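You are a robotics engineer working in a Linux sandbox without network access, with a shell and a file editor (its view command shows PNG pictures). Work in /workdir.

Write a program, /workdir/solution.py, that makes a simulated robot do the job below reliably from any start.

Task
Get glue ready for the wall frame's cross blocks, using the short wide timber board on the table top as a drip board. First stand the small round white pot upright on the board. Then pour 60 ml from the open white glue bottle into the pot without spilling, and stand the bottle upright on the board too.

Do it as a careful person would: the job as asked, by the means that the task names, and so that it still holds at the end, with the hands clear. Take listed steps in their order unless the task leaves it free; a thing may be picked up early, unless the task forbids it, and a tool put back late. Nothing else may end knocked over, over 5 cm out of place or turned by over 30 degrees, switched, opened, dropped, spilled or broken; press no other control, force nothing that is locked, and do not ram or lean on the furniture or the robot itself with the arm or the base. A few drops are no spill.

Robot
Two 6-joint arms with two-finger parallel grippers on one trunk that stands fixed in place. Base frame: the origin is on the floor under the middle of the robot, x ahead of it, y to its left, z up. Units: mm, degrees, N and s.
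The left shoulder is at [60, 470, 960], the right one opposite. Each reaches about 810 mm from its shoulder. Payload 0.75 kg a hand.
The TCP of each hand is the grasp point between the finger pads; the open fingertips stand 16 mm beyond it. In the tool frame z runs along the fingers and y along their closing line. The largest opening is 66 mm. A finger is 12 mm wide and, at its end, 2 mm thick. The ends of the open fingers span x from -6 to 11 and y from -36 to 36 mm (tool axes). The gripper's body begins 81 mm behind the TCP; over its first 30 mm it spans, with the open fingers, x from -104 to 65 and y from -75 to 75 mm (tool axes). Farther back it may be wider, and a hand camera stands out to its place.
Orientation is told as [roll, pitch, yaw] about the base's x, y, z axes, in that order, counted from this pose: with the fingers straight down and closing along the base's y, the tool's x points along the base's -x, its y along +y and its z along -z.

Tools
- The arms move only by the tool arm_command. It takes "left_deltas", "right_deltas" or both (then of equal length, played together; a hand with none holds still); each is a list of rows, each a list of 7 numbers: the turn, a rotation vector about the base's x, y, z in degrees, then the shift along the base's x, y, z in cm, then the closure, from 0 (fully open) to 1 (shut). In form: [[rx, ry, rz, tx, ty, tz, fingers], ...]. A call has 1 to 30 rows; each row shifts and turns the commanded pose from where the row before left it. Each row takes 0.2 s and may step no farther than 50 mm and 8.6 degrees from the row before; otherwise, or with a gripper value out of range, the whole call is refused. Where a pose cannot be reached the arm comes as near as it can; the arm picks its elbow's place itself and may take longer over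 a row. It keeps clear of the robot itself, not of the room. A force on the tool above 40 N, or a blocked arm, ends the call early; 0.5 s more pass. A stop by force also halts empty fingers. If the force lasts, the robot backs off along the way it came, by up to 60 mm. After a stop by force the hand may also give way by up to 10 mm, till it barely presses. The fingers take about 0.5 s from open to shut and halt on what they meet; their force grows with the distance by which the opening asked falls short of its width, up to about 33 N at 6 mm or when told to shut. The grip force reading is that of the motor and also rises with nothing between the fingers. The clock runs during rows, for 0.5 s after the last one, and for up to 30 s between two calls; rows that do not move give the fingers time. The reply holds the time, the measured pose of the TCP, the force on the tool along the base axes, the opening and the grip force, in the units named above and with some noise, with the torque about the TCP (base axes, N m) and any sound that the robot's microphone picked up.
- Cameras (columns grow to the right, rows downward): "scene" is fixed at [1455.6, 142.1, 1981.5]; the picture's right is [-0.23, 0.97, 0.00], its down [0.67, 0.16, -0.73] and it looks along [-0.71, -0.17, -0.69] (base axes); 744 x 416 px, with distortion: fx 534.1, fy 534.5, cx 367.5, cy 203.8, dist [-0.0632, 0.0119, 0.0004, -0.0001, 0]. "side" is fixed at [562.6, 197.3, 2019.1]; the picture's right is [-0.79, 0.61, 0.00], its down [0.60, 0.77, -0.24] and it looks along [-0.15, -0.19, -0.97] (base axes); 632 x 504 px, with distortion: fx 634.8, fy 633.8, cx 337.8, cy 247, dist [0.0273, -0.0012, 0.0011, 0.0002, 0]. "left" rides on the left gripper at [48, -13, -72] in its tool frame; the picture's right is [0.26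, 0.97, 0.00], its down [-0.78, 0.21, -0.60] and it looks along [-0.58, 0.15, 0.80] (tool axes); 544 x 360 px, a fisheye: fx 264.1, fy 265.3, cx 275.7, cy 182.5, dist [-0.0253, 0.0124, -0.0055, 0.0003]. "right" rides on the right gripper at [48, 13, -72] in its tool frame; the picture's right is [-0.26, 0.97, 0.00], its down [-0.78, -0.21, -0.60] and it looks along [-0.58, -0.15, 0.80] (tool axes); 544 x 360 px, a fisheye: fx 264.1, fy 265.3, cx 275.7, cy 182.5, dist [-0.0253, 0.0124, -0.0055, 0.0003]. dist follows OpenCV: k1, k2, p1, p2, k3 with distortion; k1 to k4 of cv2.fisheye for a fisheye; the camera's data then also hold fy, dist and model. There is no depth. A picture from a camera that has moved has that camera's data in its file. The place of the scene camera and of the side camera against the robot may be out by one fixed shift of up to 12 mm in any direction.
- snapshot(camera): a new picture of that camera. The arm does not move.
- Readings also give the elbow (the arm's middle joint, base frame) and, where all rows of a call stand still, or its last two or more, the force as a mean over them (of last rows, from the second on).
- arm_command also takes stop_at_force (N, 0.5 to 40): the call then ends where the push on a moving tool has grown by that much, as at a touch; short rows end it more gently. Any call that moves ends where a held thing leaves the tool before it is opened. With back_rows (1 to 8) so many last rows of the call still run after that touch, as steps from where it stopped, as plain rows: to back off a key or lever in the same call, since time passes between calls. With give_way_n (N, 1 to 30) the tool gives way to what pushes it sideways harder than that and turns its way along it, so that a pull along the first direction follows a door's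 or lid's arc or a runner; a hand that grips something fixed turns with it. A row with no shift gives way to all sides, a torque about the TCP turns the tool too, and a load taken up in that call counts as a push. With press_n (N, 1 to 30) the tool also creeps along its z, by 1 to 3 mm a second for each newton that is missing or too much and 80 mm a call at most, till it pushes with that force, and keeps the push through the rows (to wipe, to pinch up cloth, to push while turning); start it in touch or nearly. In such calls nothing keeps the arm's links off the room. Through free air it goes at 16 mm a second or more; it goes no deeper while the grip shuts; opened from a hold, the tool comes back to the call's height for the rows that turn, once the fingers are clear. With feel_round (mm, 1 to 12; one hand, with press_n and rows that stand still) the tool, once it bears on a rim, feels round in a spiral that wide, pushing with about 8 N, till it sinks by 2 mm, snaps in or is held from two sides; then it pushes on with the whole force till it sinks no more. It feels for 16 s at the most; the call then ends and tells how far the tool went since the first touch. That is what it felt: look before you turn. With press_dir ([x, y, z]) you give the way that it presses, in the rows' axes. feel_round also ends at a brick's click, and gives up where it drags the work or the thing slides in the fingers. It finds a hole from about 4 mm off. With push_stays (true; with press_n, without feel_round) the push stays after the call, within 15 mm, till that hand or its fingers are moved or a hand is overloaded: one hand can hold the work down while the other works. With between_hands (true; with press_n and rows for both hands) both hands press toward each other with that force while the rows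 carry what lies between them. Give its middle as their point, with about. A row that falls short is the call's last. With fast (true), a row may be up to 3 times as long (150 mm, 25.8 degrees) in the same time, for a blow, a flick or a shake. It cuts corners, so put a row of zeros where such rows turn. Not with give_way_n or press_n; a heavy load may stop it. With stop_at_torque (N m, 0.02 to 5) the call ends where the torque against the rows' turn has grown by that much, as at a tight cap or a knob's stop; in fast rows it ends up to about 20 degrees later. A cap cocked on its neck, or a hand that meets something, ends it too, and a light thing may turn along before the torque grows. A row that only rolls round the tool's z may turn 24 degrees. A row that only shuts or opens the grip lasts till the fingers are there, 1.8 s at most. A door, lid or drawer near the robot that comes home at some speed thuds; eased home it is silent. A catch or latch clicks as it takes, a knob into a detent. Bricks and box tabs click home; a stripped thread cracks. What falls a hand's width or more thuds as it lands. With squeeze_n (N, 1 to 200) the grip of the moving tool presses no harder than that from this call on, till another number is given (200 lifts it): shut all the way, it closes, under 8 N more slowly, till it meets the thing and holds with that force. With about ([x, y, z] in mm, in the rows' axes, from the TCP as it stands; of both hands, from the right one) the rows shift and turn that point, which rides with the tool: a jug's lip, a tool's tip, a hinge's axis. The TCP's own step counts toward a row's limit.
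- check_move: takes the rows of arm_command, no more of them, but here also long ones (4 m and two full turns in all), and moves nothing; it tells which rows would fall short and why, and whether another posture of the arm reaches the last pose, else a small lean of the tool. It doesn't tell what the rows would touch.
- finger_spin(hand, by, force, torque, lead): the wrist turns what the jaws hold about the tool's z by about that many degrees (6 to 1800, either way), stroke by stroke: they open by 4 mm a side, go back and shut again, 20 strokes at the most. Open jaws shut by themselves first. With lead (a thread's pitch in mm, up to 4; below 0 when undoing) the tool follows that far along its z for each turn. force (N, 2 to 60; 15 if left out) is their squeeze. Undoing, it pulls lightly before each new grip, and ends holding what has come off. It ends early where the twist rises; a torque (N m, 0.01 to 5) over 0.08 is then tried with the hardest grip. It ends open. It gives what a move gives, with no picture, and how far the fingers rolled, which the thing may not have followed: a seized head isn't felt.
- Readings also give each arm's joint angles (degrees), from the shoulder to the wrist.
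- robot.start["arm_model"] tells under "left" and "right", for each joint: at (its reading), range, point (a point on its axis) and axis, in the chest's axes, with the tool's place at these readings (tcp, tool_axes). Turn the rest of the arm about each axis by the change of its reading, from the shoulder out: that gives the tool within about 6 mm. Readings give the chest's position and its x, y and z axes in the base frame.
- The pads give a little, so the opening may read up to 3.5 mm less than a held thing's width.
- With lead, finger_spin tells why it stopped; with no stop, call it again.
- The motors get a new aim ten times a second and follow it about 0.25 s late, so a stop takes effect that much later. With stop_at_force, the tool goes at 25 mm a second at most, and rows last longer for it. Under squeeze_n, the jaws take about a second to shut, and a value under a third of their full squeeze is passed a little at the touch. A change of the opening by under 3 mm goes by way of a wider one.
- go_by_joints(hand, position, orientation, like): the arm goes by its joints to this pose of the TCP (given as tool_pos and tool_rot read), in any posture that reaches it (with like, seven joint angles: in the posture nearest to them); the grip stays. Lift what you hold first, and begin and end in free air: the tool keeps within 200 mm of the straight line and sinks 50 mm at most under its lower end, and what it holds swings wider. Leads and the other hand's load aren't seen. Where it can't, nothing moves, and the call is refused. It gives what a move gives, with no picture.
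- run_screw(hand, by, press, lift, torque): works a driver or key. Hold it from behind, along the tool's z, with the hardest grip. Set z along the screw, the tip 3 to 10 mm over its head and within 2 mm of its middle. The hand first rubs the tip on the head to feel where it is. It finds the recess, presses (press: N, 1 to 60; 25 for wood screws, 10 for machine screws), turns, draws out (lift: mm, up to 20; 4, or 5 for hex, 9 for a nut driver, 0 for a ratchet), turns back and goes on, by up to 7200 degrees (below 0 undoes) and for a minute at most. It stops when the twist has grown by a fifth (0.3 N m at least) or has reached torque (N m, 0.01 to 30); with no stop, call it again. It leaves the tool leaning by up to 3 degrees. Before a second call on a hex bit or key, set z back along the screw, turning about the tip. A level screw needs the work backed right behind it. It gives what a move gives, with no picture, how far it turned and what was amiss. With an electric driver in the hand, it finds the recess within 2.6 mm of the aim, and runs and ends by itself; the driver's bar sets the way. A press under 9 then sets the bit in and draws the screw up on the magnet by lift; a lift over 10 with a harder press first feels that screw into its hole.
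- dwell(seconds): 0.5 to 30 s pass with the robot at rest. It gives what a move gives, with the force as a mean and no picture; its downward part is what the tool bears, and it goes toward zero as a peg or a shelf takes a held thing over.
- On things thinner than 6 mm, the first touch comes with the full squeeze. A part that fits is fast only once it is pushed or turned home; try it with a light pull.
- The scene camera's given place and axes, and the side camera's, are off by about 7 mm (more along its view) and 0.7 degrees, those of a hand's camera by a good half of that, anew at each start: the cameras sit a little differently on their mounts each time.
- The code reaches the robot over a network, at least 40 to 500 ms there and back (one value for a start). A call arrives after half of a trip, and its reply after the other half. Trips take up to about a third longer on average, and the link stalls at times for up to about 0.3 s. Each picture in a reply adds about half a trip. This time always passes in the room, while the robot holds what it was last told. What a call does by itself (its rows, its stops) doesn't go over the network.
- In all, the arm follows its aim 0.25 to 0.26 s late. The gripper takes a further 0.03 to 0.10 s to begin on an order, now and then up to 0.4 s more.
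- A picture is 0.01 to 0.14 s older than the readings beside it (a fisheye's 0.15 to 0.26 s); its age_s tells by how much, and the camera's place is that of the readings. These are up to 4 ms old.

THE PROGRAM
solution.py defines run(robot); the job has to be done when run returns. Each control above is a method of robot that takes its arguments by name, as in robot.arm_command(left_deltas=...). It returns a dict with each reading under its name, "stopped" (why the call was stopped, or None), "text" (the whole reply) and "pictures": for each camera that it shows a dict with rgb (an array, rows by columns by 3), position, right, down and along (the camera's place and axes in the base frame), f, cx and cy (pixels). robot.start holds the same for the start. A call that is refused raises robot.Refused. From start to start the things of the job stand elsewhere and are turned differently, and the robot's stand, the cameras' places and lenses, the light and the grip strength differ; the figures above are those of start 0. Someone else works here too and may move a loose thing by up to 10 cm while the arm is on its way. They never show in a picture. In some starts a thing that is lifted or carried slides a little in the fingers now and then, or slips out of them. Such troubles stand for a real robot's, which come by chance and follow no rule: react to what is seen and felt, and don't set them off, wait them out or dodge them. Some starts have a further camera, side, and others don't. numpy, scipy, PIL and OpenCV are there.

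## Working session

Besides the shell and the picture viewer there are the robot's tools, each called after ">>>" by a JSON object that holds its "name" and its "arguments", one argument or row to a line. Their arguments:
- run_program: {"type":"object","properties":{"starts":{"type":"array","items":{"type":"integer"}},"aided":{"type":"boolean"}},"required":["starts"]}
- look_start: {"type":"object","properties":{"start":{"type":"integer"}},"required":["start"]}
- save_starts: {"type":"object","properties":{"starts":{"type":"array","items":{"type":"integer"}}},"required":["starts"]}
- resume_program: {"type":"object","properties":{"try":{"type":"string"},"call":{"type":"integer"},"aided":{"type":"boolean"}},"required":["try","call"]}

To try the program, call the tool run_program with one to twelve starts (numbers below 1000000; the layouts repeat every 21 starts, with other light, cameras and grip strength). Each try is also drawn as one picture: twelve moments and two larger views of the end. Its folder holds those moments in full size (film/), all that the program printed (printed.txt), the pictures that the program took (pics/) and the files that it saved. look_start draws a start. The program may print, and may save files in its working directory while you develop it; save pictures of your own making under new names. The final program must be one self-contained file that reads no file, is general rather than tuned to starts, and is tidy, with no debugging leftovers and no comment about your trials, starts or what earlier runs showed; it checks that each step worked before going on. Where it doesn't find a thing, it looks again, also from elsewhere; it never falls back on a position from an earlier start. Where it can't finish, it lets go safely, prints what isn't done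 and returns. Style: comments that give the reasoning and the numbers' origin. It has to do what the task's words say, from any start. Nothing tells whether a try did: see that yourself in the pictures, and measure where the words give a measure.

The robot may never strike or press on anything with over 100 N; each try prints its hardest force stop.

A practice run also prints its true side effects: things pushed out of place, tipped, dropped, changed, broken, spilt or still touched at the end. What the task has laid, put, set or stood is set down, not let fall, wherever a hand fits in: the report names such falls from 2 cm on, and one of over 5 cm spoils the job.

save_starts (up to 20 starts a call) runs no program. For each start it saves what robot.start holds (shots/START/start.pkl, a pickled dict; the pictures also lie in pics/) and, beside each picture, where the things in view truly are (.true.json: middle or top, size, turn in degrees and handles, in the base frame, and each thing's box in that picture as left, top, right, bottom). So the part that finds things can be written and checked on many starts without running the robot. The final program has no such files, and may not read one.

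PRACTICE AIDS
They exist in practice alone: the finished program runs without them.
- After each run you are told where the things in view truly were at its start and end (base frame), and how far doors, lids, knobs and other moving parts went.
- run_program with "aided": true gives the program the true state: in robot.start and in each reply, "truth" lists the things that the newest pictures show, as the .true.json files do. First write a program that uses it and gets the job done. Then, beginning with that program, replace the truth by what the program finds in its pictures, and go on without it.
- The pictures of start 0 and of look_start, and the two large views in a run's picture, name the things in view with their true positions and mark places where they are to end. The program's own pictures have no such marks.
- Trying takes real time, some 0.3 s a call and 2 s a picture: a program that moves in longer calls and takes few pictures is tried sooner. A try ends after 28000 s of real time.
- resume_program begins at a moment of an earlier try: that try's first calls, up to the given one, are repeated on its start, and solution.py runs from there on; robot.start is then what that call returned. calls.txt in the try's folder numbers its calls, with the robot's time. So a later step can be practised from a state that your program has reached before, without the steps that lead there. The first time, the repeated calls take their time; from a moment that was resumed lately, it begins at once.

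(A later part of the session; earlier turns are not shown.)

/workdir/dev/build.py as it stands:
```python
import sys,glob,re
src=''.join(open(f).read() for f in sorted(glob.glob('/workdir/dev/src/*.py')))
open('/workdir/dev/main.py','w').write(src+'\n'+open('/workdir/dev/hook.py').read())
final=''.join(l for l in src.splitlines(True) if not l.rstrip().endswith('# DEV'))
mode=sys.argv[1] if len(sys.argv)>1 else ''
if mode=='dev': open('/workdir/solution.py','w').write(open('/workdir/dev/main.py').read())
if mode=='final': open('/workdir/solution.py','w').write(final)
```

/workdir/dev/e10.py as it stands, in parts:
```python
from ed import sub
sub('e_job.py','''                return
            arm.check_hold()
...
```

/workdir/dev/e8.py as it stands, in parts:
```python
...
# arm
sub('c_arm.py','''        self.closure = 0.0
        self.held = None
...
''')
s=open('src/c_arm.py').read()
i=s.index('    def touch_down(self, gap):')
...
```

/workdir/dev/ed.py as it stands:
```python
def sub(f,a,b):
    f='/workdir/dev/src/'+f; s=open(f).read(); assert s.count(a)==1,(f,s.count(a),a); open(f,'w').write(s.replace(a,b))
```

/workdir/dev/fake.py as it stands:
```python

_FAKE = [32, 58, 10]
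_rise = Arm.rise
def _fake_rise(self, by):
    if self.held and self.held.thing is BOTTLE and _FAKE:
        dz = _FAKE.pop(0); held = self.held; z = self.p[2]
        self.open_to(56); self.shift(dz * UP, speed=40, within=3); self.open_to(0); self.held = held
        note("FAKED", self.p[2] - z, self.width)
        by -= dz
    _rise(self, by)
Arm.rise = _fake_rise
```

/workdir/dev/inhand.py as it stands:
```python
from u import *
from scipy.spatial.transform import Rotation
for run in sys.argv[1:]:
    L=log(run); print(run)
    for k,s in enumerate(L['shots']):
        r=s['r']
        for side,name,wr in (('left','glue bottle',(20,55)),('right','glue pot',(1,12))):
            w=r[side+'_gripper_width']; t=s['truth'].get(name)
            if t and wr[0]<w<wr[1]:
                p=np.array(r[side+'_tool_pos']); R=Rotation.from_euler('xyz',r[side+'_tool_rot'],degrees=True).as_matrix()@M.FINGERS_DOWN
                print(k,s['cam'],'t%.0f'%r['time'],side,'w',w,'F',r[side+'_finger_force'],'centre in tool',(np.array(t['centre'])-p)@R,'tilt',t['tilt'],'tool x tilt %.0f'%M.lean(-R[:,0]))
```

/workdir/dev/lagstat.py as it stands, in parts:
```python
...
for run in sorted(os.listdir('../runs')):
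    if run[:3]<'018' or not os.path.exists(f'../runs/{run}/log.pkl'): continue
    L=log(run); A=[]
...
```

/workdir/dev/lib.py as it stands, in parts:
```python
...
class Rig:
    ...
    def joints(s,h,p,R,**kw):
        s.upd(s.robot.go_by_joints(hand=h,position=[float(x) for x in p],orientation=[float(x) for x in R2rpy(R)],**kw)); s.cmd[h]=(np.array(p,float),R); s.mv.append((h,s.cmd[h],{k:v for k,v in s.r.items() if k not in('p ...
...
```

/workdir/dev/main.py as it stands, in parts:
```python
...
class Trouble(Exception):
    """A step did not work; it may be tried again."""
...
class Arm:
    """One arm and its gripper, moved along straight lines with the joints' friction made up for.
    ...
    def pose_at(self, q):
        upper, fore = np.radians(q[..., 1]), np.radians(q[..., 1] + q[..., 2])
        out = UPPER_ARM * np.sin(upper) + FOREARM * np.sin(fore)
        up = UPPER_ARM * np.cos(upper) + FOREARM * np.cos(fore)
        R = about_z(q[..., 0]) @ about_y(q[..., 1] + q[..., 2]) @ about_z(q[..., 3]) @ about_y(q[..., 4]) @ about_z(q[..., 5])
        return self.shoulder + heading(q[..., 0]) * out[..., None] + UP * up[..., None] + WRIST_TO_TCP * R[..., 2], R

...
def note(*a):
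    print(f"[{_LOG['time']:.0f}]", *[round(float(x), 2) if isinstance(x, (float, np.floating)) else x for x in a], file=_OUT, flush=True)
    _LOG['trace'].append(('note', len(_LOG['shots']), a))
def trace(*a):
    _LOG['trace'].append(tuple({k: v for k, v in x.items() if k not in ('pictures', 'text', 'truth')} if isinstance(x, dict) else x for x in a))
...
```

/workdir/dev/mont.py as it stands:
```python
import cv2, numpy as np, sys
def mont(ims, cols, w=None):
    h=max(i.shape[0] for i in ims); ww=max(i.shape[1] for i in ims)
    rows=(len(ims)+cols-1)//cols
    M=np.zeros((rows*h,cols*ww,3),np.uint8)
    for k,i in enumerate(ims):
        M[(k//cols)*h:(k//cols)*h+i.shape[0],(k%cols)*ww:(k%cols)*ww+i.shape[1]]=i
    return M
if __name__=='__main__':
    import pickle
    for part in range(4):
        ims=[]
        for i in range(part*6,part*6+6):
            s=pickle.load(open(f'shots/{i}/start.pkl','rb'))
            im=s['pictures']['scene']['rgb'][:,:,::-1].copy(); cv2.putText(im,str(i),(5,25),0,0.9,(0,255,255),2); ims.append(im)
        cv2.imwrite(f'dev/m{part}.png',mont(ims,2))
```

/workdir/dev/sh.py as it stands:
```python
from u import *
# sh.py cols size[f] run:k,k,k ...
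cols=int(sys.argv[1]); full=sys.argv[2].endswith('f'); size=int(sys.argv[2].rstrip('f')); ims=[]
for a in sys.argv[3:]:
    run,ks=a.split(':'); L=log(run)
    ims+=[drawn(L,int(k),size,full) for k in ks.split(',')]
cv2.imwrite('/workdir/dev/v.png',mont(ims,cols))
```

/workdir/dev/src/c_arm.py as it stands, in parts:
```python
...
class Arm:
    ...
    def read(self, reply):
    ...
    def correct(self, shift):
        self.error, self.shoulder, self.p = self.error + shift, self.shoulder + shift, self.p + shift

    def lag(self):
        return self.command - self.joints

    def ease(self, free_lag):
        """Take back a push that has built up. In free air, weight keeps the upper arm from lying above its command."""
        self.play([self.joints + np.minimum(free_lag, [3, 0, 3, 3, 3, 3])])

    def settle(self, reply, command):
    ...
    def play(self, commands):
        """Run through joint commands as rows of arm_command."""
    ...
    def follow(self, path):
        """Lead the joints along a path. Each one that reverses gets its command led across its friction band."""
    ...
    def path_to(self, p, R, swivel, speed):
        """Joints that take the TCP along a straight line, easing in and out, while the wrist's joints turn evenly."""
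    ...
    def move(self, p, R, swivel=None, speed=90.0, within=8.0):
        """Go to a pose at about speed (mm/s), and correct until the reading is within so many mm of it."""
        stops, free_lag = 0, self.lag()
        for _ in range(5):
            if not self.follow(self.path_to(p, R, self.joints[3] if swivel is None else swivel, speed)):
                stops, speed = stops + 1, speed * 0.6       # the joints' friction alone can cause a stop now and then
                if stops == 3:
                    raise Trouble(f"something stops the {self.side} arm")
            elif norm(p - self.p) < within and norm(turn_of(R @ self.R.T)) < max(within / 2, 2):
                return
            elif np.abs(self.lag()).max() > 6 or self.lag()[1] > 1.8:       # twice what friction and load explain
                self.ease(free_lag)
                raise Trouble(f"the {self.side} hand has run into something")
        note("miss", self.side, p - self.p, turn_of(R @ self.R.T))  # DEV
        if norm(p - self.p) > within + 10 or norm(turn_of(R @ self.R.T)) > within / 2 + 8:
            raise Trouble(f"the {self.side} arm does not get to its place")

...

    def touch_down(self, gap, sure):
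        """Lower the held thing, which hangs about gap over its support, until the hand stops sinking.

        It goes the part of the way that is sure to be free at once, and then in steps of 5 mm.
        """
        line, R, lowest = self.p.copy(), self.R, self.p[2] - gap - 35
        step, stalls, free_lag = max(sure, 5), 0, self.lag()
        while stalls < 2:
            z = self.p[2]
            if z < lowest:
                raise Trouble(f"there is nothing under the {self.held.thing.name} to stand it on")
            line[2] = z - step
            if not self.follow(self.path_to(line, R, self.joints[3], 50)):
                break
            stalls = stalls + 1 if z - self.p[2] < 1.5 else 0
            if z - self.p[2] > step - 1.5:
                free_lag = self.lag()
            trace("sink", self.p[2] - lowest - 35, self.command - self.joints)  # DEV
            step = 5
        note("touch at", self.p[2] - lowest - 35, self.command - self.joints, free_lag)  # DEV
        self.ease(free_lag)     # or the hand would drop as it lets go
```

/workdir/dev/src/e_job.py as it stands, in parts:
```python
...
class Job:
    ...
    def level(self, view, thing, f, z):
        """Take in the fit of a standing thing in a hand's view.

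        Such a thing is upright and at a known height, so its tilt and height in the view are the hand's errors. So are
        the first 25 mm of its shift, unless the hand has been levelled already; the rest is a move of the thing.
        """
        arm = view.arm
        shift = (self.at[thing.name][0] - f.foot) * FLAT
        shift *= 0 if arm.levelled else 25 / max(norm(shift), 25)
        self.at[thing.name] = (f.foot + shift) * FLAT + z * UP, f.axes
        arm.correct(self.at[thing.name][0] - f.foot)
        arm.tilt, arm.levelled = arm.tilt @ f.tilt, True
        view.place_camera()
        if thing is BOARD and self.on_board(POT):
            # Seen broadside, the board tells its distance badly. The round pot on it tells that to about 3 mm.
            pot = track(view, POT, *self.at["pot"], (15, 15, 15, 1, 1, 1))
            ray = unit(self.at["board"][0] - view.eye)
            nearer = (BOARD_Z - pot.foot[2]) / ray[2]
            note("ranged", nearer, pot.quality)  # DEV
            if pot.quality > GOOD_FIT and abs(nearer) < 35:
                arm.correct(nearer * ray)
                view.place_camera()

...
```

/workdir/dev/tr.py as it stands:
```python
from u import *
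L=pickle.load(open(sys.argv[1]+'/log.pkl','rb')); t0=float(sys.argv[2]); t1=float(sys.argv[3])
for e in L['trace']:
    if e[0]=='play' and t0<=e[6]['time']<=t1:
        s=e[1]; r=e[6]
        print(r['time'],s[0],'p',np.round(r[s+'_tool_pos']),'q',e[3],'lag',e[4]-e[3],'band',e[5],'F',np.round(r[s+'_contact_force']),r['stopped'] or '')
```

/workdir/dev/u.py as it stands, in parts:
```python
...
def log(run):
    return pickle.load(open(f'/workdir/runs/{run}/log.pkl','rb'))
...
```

View /workdir/runs/023_start10/film.png

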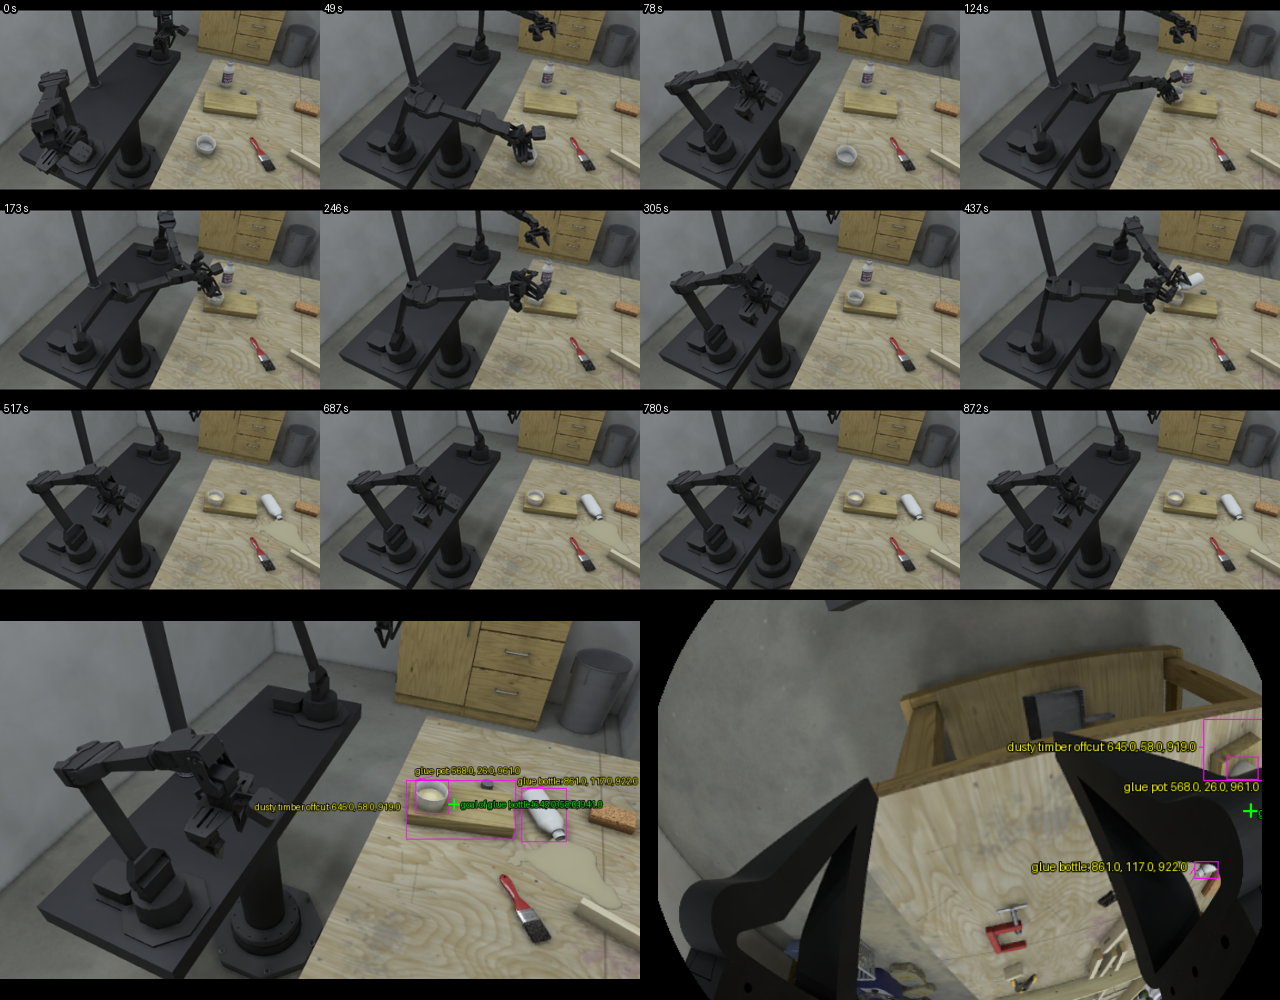

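```bash
cd /workdir/dev; cat > sink.py <<'E'
from u import *
for run in sys.argv[1:]:
    L=log(run); last=None
    for e in L['trace']:
        if e[0]=='play': last=e
        if e[0]=='sink': print(run,last[6]['time'],last[1],'h %.1f'%e[1],'lag',e[2],'band',last[5][:3],'F',last[6][last[1]+'_contact_force'])
        if e[0]=='note' and e[2][0]=='touch at': print('   touch')
E
python3 sink.py 023_start10 023_start8; python3 tr.py ../runs/023_start10 458 478 | cut -c1-220; python3 inhand.py 023_start10 | tail -8;  python3 sh.py 3 420 023_start10:88,90,91
```

```text
023_start10 125.6 right h 10.0 lag [ 0.1 -0.9  0.5 -0.4 -0.7  0.8] band [0.4 0.7 1. ] F [5.0, 5.1, 7.1]
023_start10 126.5 right h 6.0 lag [ 0.3 -1.4  0.5 -0.7 -0.1  0.5] band [1.  0.2 1. ] F [17.2, 16.7, 8.7]
023_start10 127.5 right h 5.5 lag [ 0.5 -1.   0.7 -0.3  0.   0.1] band [1.  0.5 1. ] F [11.8, 9.1, 7.8]
023_start10 128.4 right h 5.0 lag [ 0.7 -0.4  0.8  0.1  0.5 -0.4] band [1. 1. 1.] F [12.5, 9.2, 10.2]
   touch
023_start10 189.2 left h 64.7 lag [-0.3 -1.8  0.2  1.   0.3 -0.7] band [-0.9  0.3  1. ] F [3.8, -2.0, -2.5]
023_start10 190.2 left h 63.3 lag [-0.3 -0.6  0.1  1.   0.1 -0.6] band [-0.9  1.   0.8] F [0.7, -1.7, 2.6]
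   touch
023_start10 285.4 left h 64.4 lag [-0.  -1.4 -0.1  0.8  0.1 -0.3] band [-0.1  0.4  1. ] F [7.6, -8.4, 1.1]
023_start10 286.3 left h 63.5 lag [-0.2 -0.3 -0.2  0.6  0.6 -0.1] band [-0.9  1.   0.8] F [2.0, -2.8, 4.4]
023_start10 287.5 left h 61.3 lag [-0.2 -0.1 -0.2 -0.2  0.6  0.5] band [-1.   1.   0.7] F [-4.7, 4.8, 2.7]
023_start10 288.4 left h 61.3 lag [-0.2  0.2  0.1 -0.4 -0.2 -0.5] band [-0.9  1.   1. ] F [-3.4, 3.1, 7.4]
023_start10 289.4 left h 61.2 lag [-0.1  0.5  0.3 -0.5 -0.4 -0.6] band [-0.3  1.   1. ] F [-1.4, 1.1, 11.1]
   touch
023_start10 468.5 left h 21.0 lag [-0.1 -3.2  0.3  0.6 -0.6 -0.7] band [ 0.  -0.4  1. ] F [22.6, -19.1, 2.2]
023_start10 469.6 left h 18.7 lag [-0.2 -1.8 -0.2  0.8 -0.3 -0.8] band [-0.4  1.  -0.1] F [-7.8, 5.7, -5.0]
023_start10 470.6 left h 16.5 lag [-0.1 -1.4 -0.1  1.6 -0.2 -1.4] band [-0.3  1.   0.2] F [10.4, -9.3, 4.3]
023_start10 471.5 left h 15.7 lag [-0.3 -1.1 -0.3  2.1  0.1 -1.9] band [-1.   1.  -0.2] F [6.2, -5.6, 2.5]
023_start10 472.5 left h 14.5 lag [-0.3 -0.7 -0.5  0.1  0.1  0.3] band [-0.6  1.  -0.5] F [-0.2, -0.4, 1.4]
   touch
023_start8 57.9 right h 11.8 lag [ 0.  -2.6 -0.1  0.1 -0.2  0.1] band [ 0.3 -0.6 -0.3] F [23.1, 15.8, 3.7]
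023_start8 58.8 right h 3.8 lag [ 0.  -1.4 -0.4 -0.   0.1  0.1] band [ 0.2  0.6 -0.9] F [13.2, 9.9, 4.5]
023_start8 59.8 right h -1.1 lag [ 0.1 -0.6 -0.1 -0.3 -0.1  0.3] band [ 1.   1.  -0.3] F [-1.9, -1.3, 1.7]
023_start8 60.7 right h -3.9 lag [ 0.1 -0.3  0.1 -0.3 -0.3  0.7] band [1.  1.  0.1] F [2.7, 2.3, 5.6]
023_start8 61.7 right h -7.0 lag [ 0.2  0.   0.2 -0.1 -0.1  0.1] band [1.  1.  0.3] F [-0.1, 0.5, 6.8]
023_start8 62.7 right h -8.3 lag [ 0.2  0.4  0.4  0.1  0.3 -0.4] band [1.  1.  0.7] F [1.4, 0.6, 9.8]
023_start8 63.6 right h -8.4 lag [ 0.3  0.8  0.4  0.2  0.4 -0.6] band [1.  1.  0.8] F [-2.9, -4.1, 10.7]
   touch
023_start8 123.6 left h 60.8 lag [-0.1 -2.7 -0.1 -0.9  0.2 -0.2] band [ 0.4 -0.6  0.7] F [27.1, -1.5, 0.5]
023_start8 124.5 left h 54.6 lag [-0.1 -1.5 -0.7 -0.9 -0.1 -0.4] band [ 0.8  0.5 -0.5] F [17.4, -1.8, 1.8]
023_start8 125.5 left h 52.4 lag [-0.  -0.6 -0.4 -0.7 -0.4 -0.3] band [1. 1. 0.] F [5.7, -0.2, 3.1]
023_start8 126.5 left h 50.3 lag [-0.  -0.3 -0.6 -0.5  0.1 -0.2] band [ 1.   1.  -0.3] F [-1.3, 1.4, 1.6]
023_start8 127.4 left h 43.7 lag [ 0.  -0.3 -0.3 -0.8  0.2 -0.1] band [1.  1.  0.3] F [4.2, -0.7, 2.7]
023_start8 128.4 left h 35.6 lag [-0.  -0.4 -0.3 -1.   0.1 -0.1] band [0.9 0.9 0.3] F [3.4, 0.0, 3.3]
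023_start8 129.4 left h 35.3 lag [-0.1 -0.1 -0.   0.2  0.   0.1] band [0.4 1.  0.8] F [10.4, 0.5, 9.6]
023_start8 130.3 left h 35.3 lag [-0.2  0.1 -0.6  1.4 -0.5 -0.8] band [-0.5  1.  -0.4] F [4.7, -1.3, 7.6]
   touch
023_start8 229.6 left h 66.3 lag [ 0.  -2.4  0.5 -0.8  0.3  0.3] band [ 0.3 -0.5  1. ] F [18.4, -1.5, 1.2]
023_start8 230.5 left h 61.4 lag [ 0.1 -1.5  0.4 -1.   0.2 -0.2] band [0.7 0.4 0.7] F [10.9, -0.6, 3.2]
023_start8 231.5 left h 56.4 lag [ 0.1 -0.7  0.3 -0.9  0.1  0. ] band [0.6 1.  0.5] F [2.5, -1.0, 3.4]
023_start8 232.5 left h 55.7 lag [-0.  -0.5  0.3  0.2  0.1  0. ] band [-0.1  1.   0.5] F [-3.2, 0.1, 5.1]
023_start8 233.4 left h 55.6 lag [-0.2 -0.2 -0.5  1.1 -0.1 -0.4] band [-1.  1. -1.] F [-8.3, 2.2, 4.8]
   touch
023_start8 390.3 left h 21.0 lag [-0.2 -0.4 -0.2 -0.6  0.1  0.8] band [-1.  1.  0.] F [0.5, -2.0, 4.9]
023_start8 391.4 left h 13.2 lag [-0.2 -0.5 -0.8  0.4  0.5 -0.4] band [-1.  1. -1.] F [-12.4, 12.7, -1.2]
023_start8 392.6 left h 7.4 lag [-0.2 -0.3 -0.1  0.7  0.3 -0.4] band [-0.8  1.   0.4] F [1.6, -1.6, 4.4]
023_start8 393.5 left h -0.1 lag [-0.1 -0.3 -0.   0.9 -0.3 -0.6] band [-0.5  0.9  0.6] F [1.9, -0.6, 2.5]
023_start8 394.7 left h -6.0 lag [ 0.  -0.2 -0.1  0.3  0.3 -0.5] band [0.4 1.  0.5] F [0.2, -3.1, 5.0]
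023_start8 395.7 left h -6.1 lag [-0.2  0.   0.2  0.2  0.4 -0.3] band [-1.  1.  1.] F [1.5, -0.6, 7.7]
023_start8 396.8 left h -6.3 lag [-0.2  0.4  0.2 -0.8  0.1  0.5] band [-0.9  1.   0.9] F [1.4, -0.2, 7.9]
   touch
461.3 l p [ 678.   78. 1084.] q [-34.4  52.7  37.3  22.7  19.5 -24.7] lag [ 0.  -0.5 -1.2 -0.3 -0.6  0.2] band [ 1.   1.  -1.  -0.8 -1.   0.5] F [-22.  18.  -4.] 
462.2 l p [ 680.   77. 1080.] q [-34.3  53.2  37.1  22.7  19.1 -25. ] lag [ 0.  -0.6 -1.   0.  -0.4 -0.2] band [ 0.8  0.9 -0.7  0.  -0.6 -0.7] F [-21.  16.  -3.] 
464.4 l p [ 670.   67. 1071.] q [-35.4  53.4  36.8  19.4  22.  -21. ] lag [-0.2 -3.3 -1.   0.7 -0.1 -0.7] band [-0.8 -1.  -0.6  1.   0.5 -1. ] F [  1.   1. -10.] 
465.4 l p [ 670.   68. 1074.] q [-35.4  53.1  36.9  19.9  22.1 -21.6] lag [-0.1 -3.8 -0.   1.3 -0.9 -1.2] band [ 0.3 -1.   1.   1.  -1.  -1. ] F [ 9. -7. -8.] 
466.4 l p [ 670.   69. 1082.] q [-35.3  52.6  36.9  20.4  21.5 -21.9] lag [-0.1 -3.8  0.1  1.4 -0.6 -1.4] band [ 0.2 -1.   1.   1.  -0.1 -1. ] F [ 18. -15.  -2.] 
468.5 l p [ 670.   70. 1073.] q [-35.3  52.3  39.5  24.1  18.5 -25.9] lag [-0.1 -3.2  0.3  0.6 -0.6 -0.7] band [ 0.  -0.4  1.  -1.  -0.3  1. ] F [ 23. -19.   2.] 
469.6 l p [ 669.   69. 1071.] q [-35.3  52.4  39.3  22.7  19.2 -24.6] lag [-0.2 -1.8 -0.2  0.8 -0.3 -0.8] band [-0.4  1.  -0.1 -0.4  0.7  0.7] F [-8.  6. -5.] 
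470.6 l p [ 670.   69. 1069.] q [-35.2  52.3  40.2  23.1  18.  -25.2] lag [-0.1 -1.4 -0.1  1.6 -0.2 -1.4] band [-0.3  1.   0.2  1.   1.  -1. ] F [10. -9.  4.] 
471.5 l p [ 670.   70. 1068.] q [-35.2  52.3  40.2  23.4  18.1 -25.2] lag [-0.3 -1.1 -0.3  2.1  0.1 -1.9] band [-1.   1.  -0.2  1.   1.  -1. ] F [ 6. -6.  2.] 
472.5 l p [ 670.   71. 1067.] q [-35.4  52.4  40.5  26.1  18.2 -28.1] lag [-0.3 -0.7 -0.5  0.1  0.1  0.3] band [-0.6  1.  -0.5 -1.   1.   1. ] F [-0. -0.  1.] 
473.2 l p [ 670.   71. 1067.] q [-35.3  52.2  40.8  26.3  18.1 -28.5] lag [-0.1 -3.6 -0.3  1.2 -0.5 -1. ] band [ 0.6 -1.  -0.1  1.  -0.5 -1. ] F [ 25. -22.  -0.] 
474.4 l p [ 669.   72. 1075.] q [-35.4  51.5  41.   26.9  17.7 -29.3] lag [-0.1 -2.9 -0.5  0.6 -0.1 -0.2] band [ 0.6 -0.4 -0.5 -0.7  0.6  1. ] F [ 19. -18.  -1.] 
477.1 l p [ 599.  105. 1095.] q [-36.9  33.3  68.3  56.7  11.  -60.2] lag [-0.2 -2.6  0.3  2.5 -0.8 -2.4] band [ 0.2 -0.1  1.   1.  -1.  -1. ] F [ 16. -14.  -2.] 
83 right t441 left w 39.9 F 24.0 centre in tool [15.1 -1.4 -9.4] tilt 82 tool x tilt 88
84 right t451 left w 39.9 F 24.9 centre in tool [ 29. -12. -10.] tilt 0 tool x tilt 21
85 right t455 left w 39.9 F 24.0 centre in tool [ 28.5 -11.7 -10.1] tilt 0 tool x tilt 21
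86 left t455 left w 39.9 F 24.0 centre in tool [ 28.5 -11.7 -10.1] tilt 0 tool x tilt 21
87 left t462 left w 39.9 F 24.6 centre in tool [ 25.1 -10.7  -7.5] tilt 4 tool x tilt 18
88 right t462 left w 39.9 F 24.6 centre in tool [ 25.1 -10.7  -7.5] tilt 4 tool x tilt 18
89 left t466 left w 39.9 F 24.4 centre in tool [ 23.9 -10.1  -7.5] tilt 2 tool x tilt 20
90 right t466 left w 39.9 F 24.4 centre in tool [ 23.9 -10.1  -7.5] tilt 2 tool x tilt 20
```

View /workdir/dev/v.png

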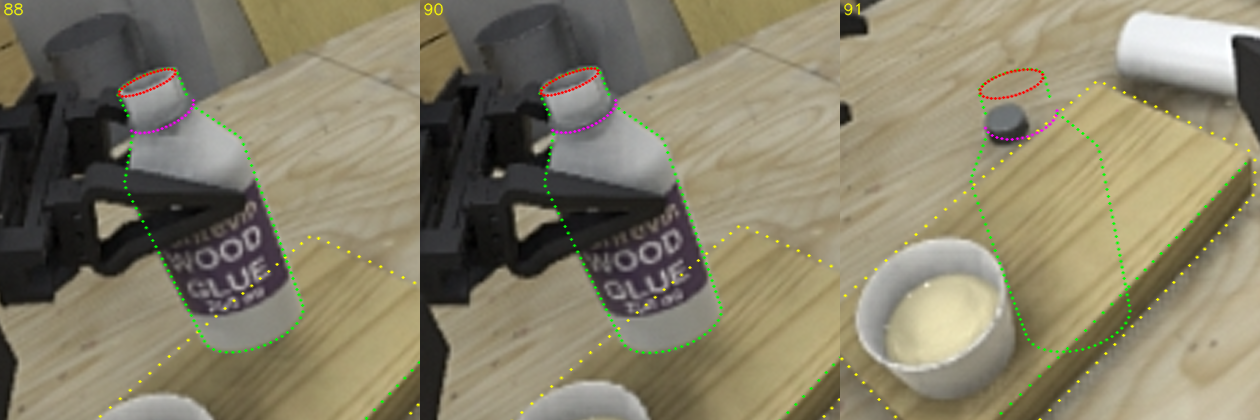

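```bash
cd /workdir/dev; grep "^\[4[5-7]" ../runs/023_start10/notes.txt | cut -c1-170 | grep "held\|board\|ranged"; python3 - <<'E'
from u import *
L=log('023_start10')
for k in (85,88,90,91):
    s=L['shots'][k]; t=s['truth']['glue bottle']; print(k,t['centre'],t['foot_top_z'],t['tilt'],t['yaw'],s['r']['left_tool_pos'], s['truth']['glue pot']['centre'])
E
ls ../runs/023_start10/film; grep -n "" ../runs/023_start10/calls.txt | sed -n 225,275p | cut -c1-150
```

```text
[451] inspect [0.44, 0.44, 0.44, 0.43] board #84 q 0.48 err [-11.4   6.8 -17. ] yaw 0.83 tilt [-2.3 -1.7]
[451] ranged 10.89 0.52
[455] inspect [0.42, 0.42, 0.4] board #85 q 0.49 err [ 11.4  17.7 -11.6] yaw 1.07 tilt [-2.4 -1.7]
[455] ranged 12.45 0.51
[455] on board pot #85 q 0.51 err [18.2 18.8  1.9] yaw  tilt [-1.2  0.4]
[455] held 0 bottle #86 q 0.41 err [15.8 23.7 -7.4] yaw 1.12 tilt [-1.6  0.6]
[462] update board #88 q 0.43 err [17.3 17.5 -1.6] yaw 1.44 tilt [-0.2  0.2]
[462] ranged 4.35 0.55
[462] held 0 bottle #88 q 0.47 err [22.7 27.  -5.7] yaw 2.99 tilt [-1.4 -1.5]
[466] update board #90 q 0.43 err [19.3 20.8 -1.8] yaw 1.68 tilt [-0.3  0.3]
[466] ranged 2.93 0.55
[466] held 0 bottle #90 q 0.48 err [25.1 30.6 -7.9] yaw 4.2 tilt [-0.5 -0.1]
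[477] update board #91 q 0.42 err [21.4 23.5 -1.3] yaw 1.65 tilt [-0.2  0.2]
[477] ranged 2.01 0.51
[477] on board bottle #91 q 0.13 err [-185.2  -63.6   37.2] yaw -50.4 tilt [-4.4  3.3]
85 [579.0, 122.0, 1072.0] [988.0, 1156.0] 0 -9.0 [600.0, 130.6, 1095.1] [568.0, 26.0, 961.0]
88 [662.0, 74.0, 1059.0] [973.0, 1145.0] 4 -26.0 [680.2, 77.4, 1080.4] [568.0, 26.0, 961.0]
90 [652.0, 67.0, 1062.0] [977.0, 1147.0] 2 -27.0 [670.0, 69.1, 1082.0] [568.0, 26.0, 961.0]
91 [861.0, 117.0, 922.0] [894.0, 950.0] 90 29.0 [598.7, 105.4, 1094.9] [568.0, 26.0, 961.0]
00_0s.png
01_49s.png
02_78s.png
03_124s.png
04_173s.png
05_246s.png
06_305s.png
07_437s.png
08_517s.png
09_687s.png
10_780s.png
11_872s.png
225:225 434.7 s snapshot
226:226 434.8 s snapshot
227:227 437.0 s arm_command
228:228 439.1 s dwell
229:229 440.0 s arm_command
230:230 441.2 s dwell
231:231 441.2 s snapshot
232:232 441.4 s snapshot
233:233 443.6 s arm_command
234:234 447.4 s arm_command
235:235 448.9 s arm_command
236:236 451.0 s arm_command
237:237 451.3 s snapshot
238:238 455.0 s arm_command
239:239 455.1 s snapshot
240:240 457.9 s snapshot
241:241 461.3 s arm_command
242:242 462.2 s arm_command
243:243 462.3 s snapshot
244:244 462.4 s snapshot
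245:245 464.4 s arm_command
246:246 465.4 s arm_command
247:247 466.4 s arm_command
248:248 466.4 s snapshot
249:249 466.5 s snapshot
250:250 468.5 s arm_command
251:251 469.6 s arm_command
252:252 470.6 s arm_command
253:253 471.5 s arm_command
254:254 472.5 s arm_command
255:255 473.2 s arm_command
256:256 474.4 s arm_command
257:257 477.1 s arm_command
258:258 477.1 s snapshot
259:259 479.6 s arm_command
260:260 484.6 s arm_command
261:261 490.9 s arm_command
262:262 490.9 s snapshot
263:263 491.0 s snapshot
264:264 504.0 s arm_command
265:265 504.1 s snapshot
266:266 517.2 s arm_command
267:267 523.4 s arm_command
268:268 523.4 s snapshot
269:269 540.6 s arm_command
270:270 547.2 s arm_command
271:271 547.3 s snapshot
272:272 558.9 s arm_command
273:273 565.5 s arm_command
274:274 565.5 s snapshot
275:275 589.3 s arm_command
```

```bash
cd /workdir/dev; cat > sink2.py <<'E'
from u import *
import os
class R: pass
def arm(side):
    a=M.Arm.__new__(M.Arm); a.shoulder=np.zeros(3); return a
for run in sorted(os.listdir('../runs')):
    if run[:3]<'019' or not os.path.exists(f'../runs/{run}/log.pkl'): continue
    L=log(run); out=[]
    for e in L['trace']:
        if e[0]=='play': last=e
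        if e[0]=='sink':
            a=arm(last[1]); z0,z1,zc=(a.pose_at(q)[0][2] for q in (last[2],last[3],last[4]))
            out.append('%.0f/%.0f/%.0f'%(z0-z1,z1-zc,last[6][last[1]+'_contact_force'][2]))
        if e[0]=='note' and e[2][0]=='touch at': print(run[2:].replace('start',''),last[1][0],'h %.0f'%e[2][1],' '.join(out)); out=[]
E
python3 sink2.py
```

```text
9_0 r h 16 1/-13/0 -1/-9/6
9_0 l h 3 5/-6/6 6/-6/7 0/-1/11 -0/7/11
9_2 r h 0 6/-7/4 3/-7/5 2/-5/14 1/4/11 1/8/12
9_2 l h -4 9/-8/1 4/-5/5 6/-5/4 5/-4/6 -0/1/8 -0/7/10
9_5 r h 0 6/-6/6 4/-3/7 0/1/12 -0/6/6
9_5 l h -2 4/-4/4 5/-4/5 7/-4/4 1/2/8 -0/6/11
9_9 r h 4 6/-12/4 2/-11/-3 1/-2/10 1/5/5
9_9 l h -0 6/-8/4 6/-8/4 3/-9/4 -0/-4/6 0/5/9
0_13 r h 7 4/-5/5 3/-2/6 3/-3/4 1/6/14 -0/11/14
0_13 l h -3 3/-16/4 9/-29/3 4/-19/6 0/0/9 -0/5/9
0_14 r h 6 1/-9/11 0/1/8
0_14 l h -2 7/-11/4 5/-10/3 5/-11/5 0/-1/7 0/-1/6
0_15 r h 5 5/-6/6 2/-3/13 1/4/10 0/7/9
0_15 l h 0 5/-7/4 5/-11/3 4/-10/3 1/-2/6 0/4/9
0_2 r h -0 7/-22/4 5/-29/4 0/-11/10 0/-3/0
0_2 l h 0 4/-4/4 6/-5/3 5/-4/4 2/-0/7 -1/5/7 0/10/12
0_6 r h 6 5/1/6 2/4/13 1/8/18 0/13/23
0_6 l h 3 7/-14/1 3/-14/4 -0/-7/5 0/0/7
0_9 r h 8 3/-9/4 3/-6/7 1/-3/5 0/5/8
0_9 l h -0 7/-51/-15 8/-52/-18 6/-53/-19 -1/-44/-13 1/-23/2
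1_12 r h 5 1/-19/2 2/-11/7 1/-7/6 5/-7/5 1/-3/11 1/1/13
1_12 l h -1 6/-4/5 6/-4/5 4/-3/5 1/2/8 0/6/4
1_15 r h 5 4/-8/6 3/-3/9 1/1/10 0/6/8
1_15 l h 0 6/-13/2 4/-11/3 6/-8/5 4/-5/6 -0/-3/7 -0/1/10
1_18 r h 1 5/-2/6 5/-2/11 -0/5/12 0/10/13
1_18 l h 19 -0/-21/2 -0/-16/2
1_19 r h 2 9/-9/7 1/-16/9 1/1/4
1_19 l h 0 6/-6/4 6/-6/5 6/-6/5 8/-6/4 9/-6/4 8/-6/4 1/2/7 5/-7/5 6/-5/4 4/-3/4 -0/2/7 -0/8/10
1_20 r h 8 8/-30/7 1/-23/8 -0/-0/10
1_20 l h 0 6/-9/5 5/-9/4 2/-4/6 1/1/7 -1/6/6
1_3 r h 4 3/-5/6 4/-4/5 1/1/11 1/6/6 0/11/10
1_4 r h 3 5/-5/6 -0/0/9 3/2/11 3/6/8 -0/12/14 1/16/9
1_4 l h -1 4/-8/4 5/-8/5 5/-11/4 2/-1/8 0/5/7 1/9/8
1_7 r h 4 3/-6/6 5/-9/11 0/5/16 -0/7/4
1_7 l h -5 9/-27/-1 4/-26/-3 6/-20/0 2/-1/6 -0/-0/9 -0/6/9
2_1 r h 4 4/-7/6 5/-7/6 1/-2/6 2/2/1 -0/6/13
2_1 l h 5 4/-13/2 6/-8/3 4/-6/6 -0/-0/6 -0/-0/4
2_15 r h 13 1/1/14 0/6/16
2_15 l h 19 3/65/26 1/70/30 1/74/29
2_15 l h 9 0/-3/7 0/2/7
2_19 r h 3 9/-29/2 2/-26/5 0/-18/5 0/2/14
2_19 l h -3 6/-6/4 6/-7/3 4/-5/5 -0/2/8 -0/6/9
2_3 r h 4 4/-6/6 4/-3/7 1/1/13 1/5/15
2_3 l h 5 6/-9/5 0/-3/5 -0/2/8
3_10 r h 5 12/-9/7 4/-13/9 1/-7/8 0/3/10
3_10 l h 63 1/-19/-2 1/-8/3
3_10 l h 61 1/-16/1 1/-6/4 2/-2/3 -0/4/7 0/9/11
3_10 l h 15 9/-40/2 2/-26/-5 3/-20/4 1/-17/2 1/-13/1
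3_8 r h -8 12/-30/4 8/-18/4 5/-8/2 3/-3/6 3/1/7 1/7/10 0/13/11
3_8 l h 35 5/-29/0 6/-21/2 2/-10/3 2/-7/2 7/-7/3 8/-8/3 0/-1/10 -0/2/8
3_8 l h 56 -0/-22/1 5/-15/3 5/-8/3 1/-2/5 0/-1/5
3_8 l h -6 9/-6/5 8/-13/-1 6/-5/4 7/-5/2 6/-4/5 0/2/8 0/7/8
```

```bash
cd /workdir/dev; python3 - <<'E'
from u import *
L=log('023_start10')
for k in range(8,20):
    s=L['shots'][k]; print(k,s['cam'],s['r']['time'],s['truth']['glue pot']['centre'])
E
grep "pot #1[01] " ../runs/023_start10/notes.txt; python3 sh.py 2 360f 023_start10:10,11,18,19
```

```text
8 right 31.5 [599.0, -259.0, 923.0]
9 right 33.7 [599.0, -259.0, 923.0]
10 right 45.4 [616.0, -313.0, 923.0]
11 right 48.9 [616.0, -313.0, 923.0]
12 scene 64.4 [616.0, -313.0, 923.0]
13 side 64.4 [616.0, -313.0, 923.0]
14 left 78.3 [616.0, -313.0, 923.0]
15 left 81.8 [616.0, -313.0, 923.0]
16 right 91.2 [616.0, -313.0, 923.0]
17 right 93.5 [616.0, -313.0, 923.0]
18 right 104.7 [616.0, -313.0, 923.0]
19 right 106.8 [616.0, -313.0, 923.0]
[45] update pot #10 q 0.43 err [-5.7 25.5  0.8] yaw  tilt [-3.5 -1.3]
[49] confirm pot #11 q 0.37 err [-0.1 27.8  0.7] yaw  tilt [-3.8 -0.8]
```

View /workdir/dev/v.png

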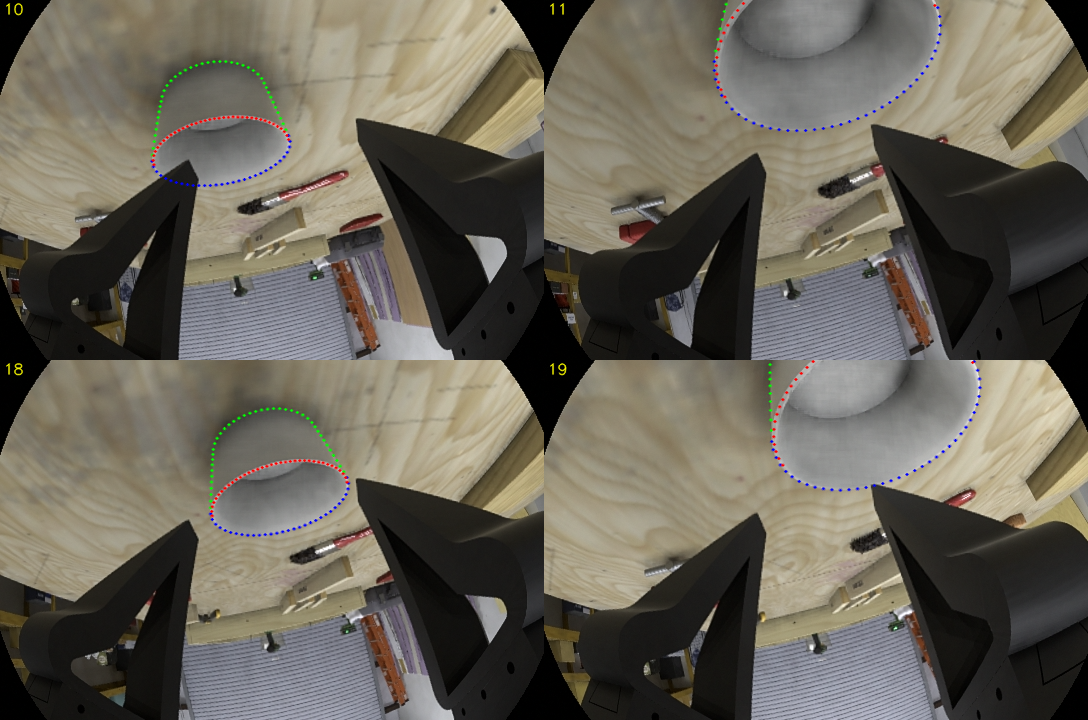

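```bash
cd /workdir/dev; cat > e11.py <<'E'
from ed import sub
s=open('src/c_arm.py').read()
i=s.index('    def touch_down(self, gap, sure):')
s=s[:i]+'''    def touch_down(self, gap, sure):
        """Lower the held thing, which hangs about gap over its support, until that bears it.

        The part of the way that is sure to be free goes at once, the rest in steps of 5 mm. A hand that friction holds
        stops sinking too, so there has to be a push as well: 6 mm of it press with about 4 N.
        """
        line, R, lowest = self.p.copy(), self.R, self.p[2] - gap - 35
        stalls, free_lag = 0, self.lag()
        for step in [max(sure, 5)] + [5] * 40:
            z = self.p[2]
            line[2] = z - step
            self.follow(self.path_to(line, R, self.joints[3], 50))
            stalls = stalls + 1 if z - self.p[2] < 1.5 else 0
            trace("sink", self.p[2] - lowest - 35, self.command - self.joints)  # DEV
            if self.push() < -2:
                free_lag = self.lag()
            if self.push() > (6 if stalls > 1 else 20):
                note("touch at", self.p[2] - lowest - 35, self.push(), free_lag)  # DEV
                self.play([self.joints + free_lag])     # or the hand would drop as it lets go
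                return
            if self.p[2] < lowest:
                break
        raise Trouble(f"there is nothing under the {self.held.thing.name} to stand it on")


'''
open('src/c_arm.py','w').write(s)
sub('c_arm.py','''    def ease(self, free_lag):
        """Take back a push that has built up. In free air, weight keeps the upper arm from lying above its command."""
        self.play([self.joints + np.minimum(free_lag, [3, 0, 3, 3, 3, 3])])
''','''    def push(self):
        """How far the command lies under the hand. In free air weight keeps that negative, even on the way down."""
        return self.p[2] - self.pose_at(self.command)[0][2]
''')
sub('c_arm.py','''            elif np.abs(self.lag()).max() > 6 or self.lag()[1] > 1.8:       # twice what friction and load explain
                self.ease(free_lag)
''','''            elif np.abs(self.lag()).max() > 6 or self.push() > 25:      # twice what friction and load explain
                self.play([self.joints + free_lag])
''')
sub('e_job.py','''            # Seen broadside, the board tells its distance badly. The round pot on it tells that to about 3 mm.
''','''            # Seen broadside, the board can tell its distance 25 mm wrong. The round pot on it sets bounds to that;
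            # blur makes it look up to 3 % too large, which is 13 mm too near.
''')
sub('e_job.py','''                arm.correct(nearer * ray)
''','''                arm.correct((nearer - np.clip(nearer, -3, 13)) * ray)
''')
E
python3 e11.py; python3 - <<'E'
from u import *
import os
a=M.Arm.__new__(M.Arm); a.shoulder=np.zeros(3); P=[]
for run in sorted(os.listdir('../runs')):
    if run[:3]<'019' or not os.path.exists(f'../runs/{run}/log.pkl'): continue
    T=log(run)['trace']
    for e,n in zip(T,T[1:]):
        if e[0]=='play' and n[0]!='sink':
            p=a.pose_at(e[3])[0][2]-a.pose_at(e[4])[0][2]
            if p>7: print(run,e[6]['time'],e[1],'%.0f'%p,e[7],e[6][e[1]+'_tool_pos'])
E
```

```text
022_start15 305.0 left 8 True [496.3, -61.7, 1040.7]
022_start15 310.0 left 20 True [510.2, -80.2, 1040.1]
022_start15 311.4 left 34 True [510.1, -80.0, 1040.2]
022_start15 312.7 left 45 True [510.3, -79.5, 1040.1]
022_start15 314.1 left 57 True [510.0, -79.5, 1039.0]
022_start15 315.4 left 66 True [509.9, -79.4, 1037.8]
022_start15 319.2 left 63 True [509.1, -80.7, 1030.9]
022_start15 447.1 left 15 True [491.6, -66.7, 1038.9]
022_start15 448.2 left 25 True [491.8, -65.5, 1038.8]
022_start15 449.5 left 36 True [491.3, -65.5, 1038.8]
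022_start15 451.9 left 49 True [490.4, -64.6, 1039.4]
022_start15 453.2 left 64 True [490.3, -64.2, 1039.6]
022_start15 454.6 left 74 True [491.7, -64.4, 1039.0]
022_start15 455.9 left 87 True [492.0, -64.4, 1033.8]
022_start15 457.1 left 96 True [492.1, -64.7, 1033.5]
```

```bash
cd /workdir/dev; sed -i 's/or self.push() > 25:  /or self.push() > 20:  /' src/c_arm.py; python3 build.py dev; sed -i 's/_FAKE = .*/_FAKE = [32, 9]/' fake.py; cat fake.py >> ../solution.py
```

```text
(no output)
```

>>> {"name": "run_program", "arguments": {
  "starts": [10,11,16,17],
  "aided": true
}}

```text
start 10: the program ran to its end; ended at 496 s after 272 calls; force stops 0; side effects: none; picture: runs/024_start10/film.png
truly, at the start (base frame, mm): glue pot middle [599.0, -259.0, 923.0], turned -3.0 degrees; dusty timber offcut middle [645.0, 58.0, 919.0], turned -169.0 degrees; glue bottle middle [590.0, 232.0, 984.0], turned 28.0 degrees
truly, at the end (base frame, mm): glue pot middle [558.0, 13.0, 961.0], turned 42.0 degrees; dusty timber offcut middle [645.0, 58.0, 919.0], turned -169.0 degrees; glue bottle middle [644.0, 70.0, 1022.0], turned -27.0 degrees
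truly, parts that move: clamp screw turns from 0 (shut) to 5400 (open) degrees: 0 at the start, 0 to 0 on the way, 0 at the end; clamp pad slides from 0 (shut) to 60 (open) mm: 0 at the start, 0 to 0 on the way, 0 at the end
Trouble: the bottle has slid in the fingers.
Trouble: the bottle has slid in the fingers.
Done: pot and bottle stand on the board, with 59 ml of glue in the pot.

start 11: the program ran to its end; ended at 339 s after 206 calls; force stops 0; side effects: none; picture: runs/024_start11/film.png
truly, at the start (base frame, mm): glue pot middle [639.0, -244.0, 923.0], turned -89.0 degrees; dusty timber offcut middle [537.0, 76.0, 919.0], turned 89.0 degrees; glue bottle middle [521.0, 363.0, 984.0], turned -38.0 degrees
truly, at the end (base frame, mm): glue pot middle [537.0, 16.0, 961.0], turned -85.0 degrees; dusty timber offcut middle [537.0, 76.0, 919.0], turned 89.0 degrees; glue bottle middle [543.0, 135.0, 1022.0], turned -18.0 degrees
truly, parts that move: clamp screw turns from 0 (shut) to 5400 (open) degrees: 0 at the start, 0 to 0 on the way, 0 at the end; clamp pad slides from 0 (shut) to 60 (open) mm: 0 at the start, 0 to 0 on the way, 0 at the end
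Trouble: the bottle has slid in the fingers.
Done: pot and bottle stand on the board, with 59 ml of glue in the pot.

start 16: the program ran to its end; ended at 319 s after 192 calls; force stops 0; side effects: none; picture: runs/024_start16/film.png
truly, at the start (base frame, mm): glue pot middle [502.0, -164.0, 923.0], turned -110.0 degrees; dusty timber offcut middle [552.0, 77.0, 919.0], turned -92.0 degrees; glue bottle middle [532.0, 445.0, 984.0], turned 56.0 degrees
truly, at the end (base frame, mm): glue pot middle [546.0, 9.0, 961.0], turned -129.0 degrees; dusty timber offcut middle [552.0, 77.0, 919.0], turned -92.0 degrees; glue bottle middle [558.0, 125.0, 1022.0], turned -15.0 degrees
truly, parts that move: clamp screw turns from 0 (shut) to 5400 (open) degrees: 0 at the start, 0 to 0 on the way, 0 at the end
Trouble: the bottle has slid in the fingers.
Done: pot and bottle stand on the board, with 62 ml of glue in the pot.

start 17: the program ran to its end; ended at 316 s after 187 calls; force stops 0; side effects: none; picture: runs/024_start17/film.png
truly, at the start (base frame, mm): glue pot middle [651.0, -305.0, 923.0], turned 30.0 degrees; dusty timber offcut middle [561.0, -66.0, 919.0], turned 175.0 degrees; glue bottle middle [589.0, 314.0, 984.0], turned -172.0 degrees
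truly, at the end (base frame, mm): glue pot middle [584.0, -78.0, 961.0], turned 86.0 degrees; dusty timber offcut middle [561.0, -66.0, 919.0], turned 175.0 degrees; glue bottle middle [476.0, -78.0, 1022.0], turned 146.0 degrees
truly, parts that move: clamp screw turns from 0 (shut) to 5400 (open) degrees: 0 at the start, 0 to 0 on the way, 0 at the end; clamp pad slides from 0 (shut) to 60 (open) mm: 0 at the start, 0 to 0 on the way, 0 at the end
Trouble: the bottle has slid in the fingers.
Done: pot and bottle stand on the board, with 60 ml of glue in the pot.
```

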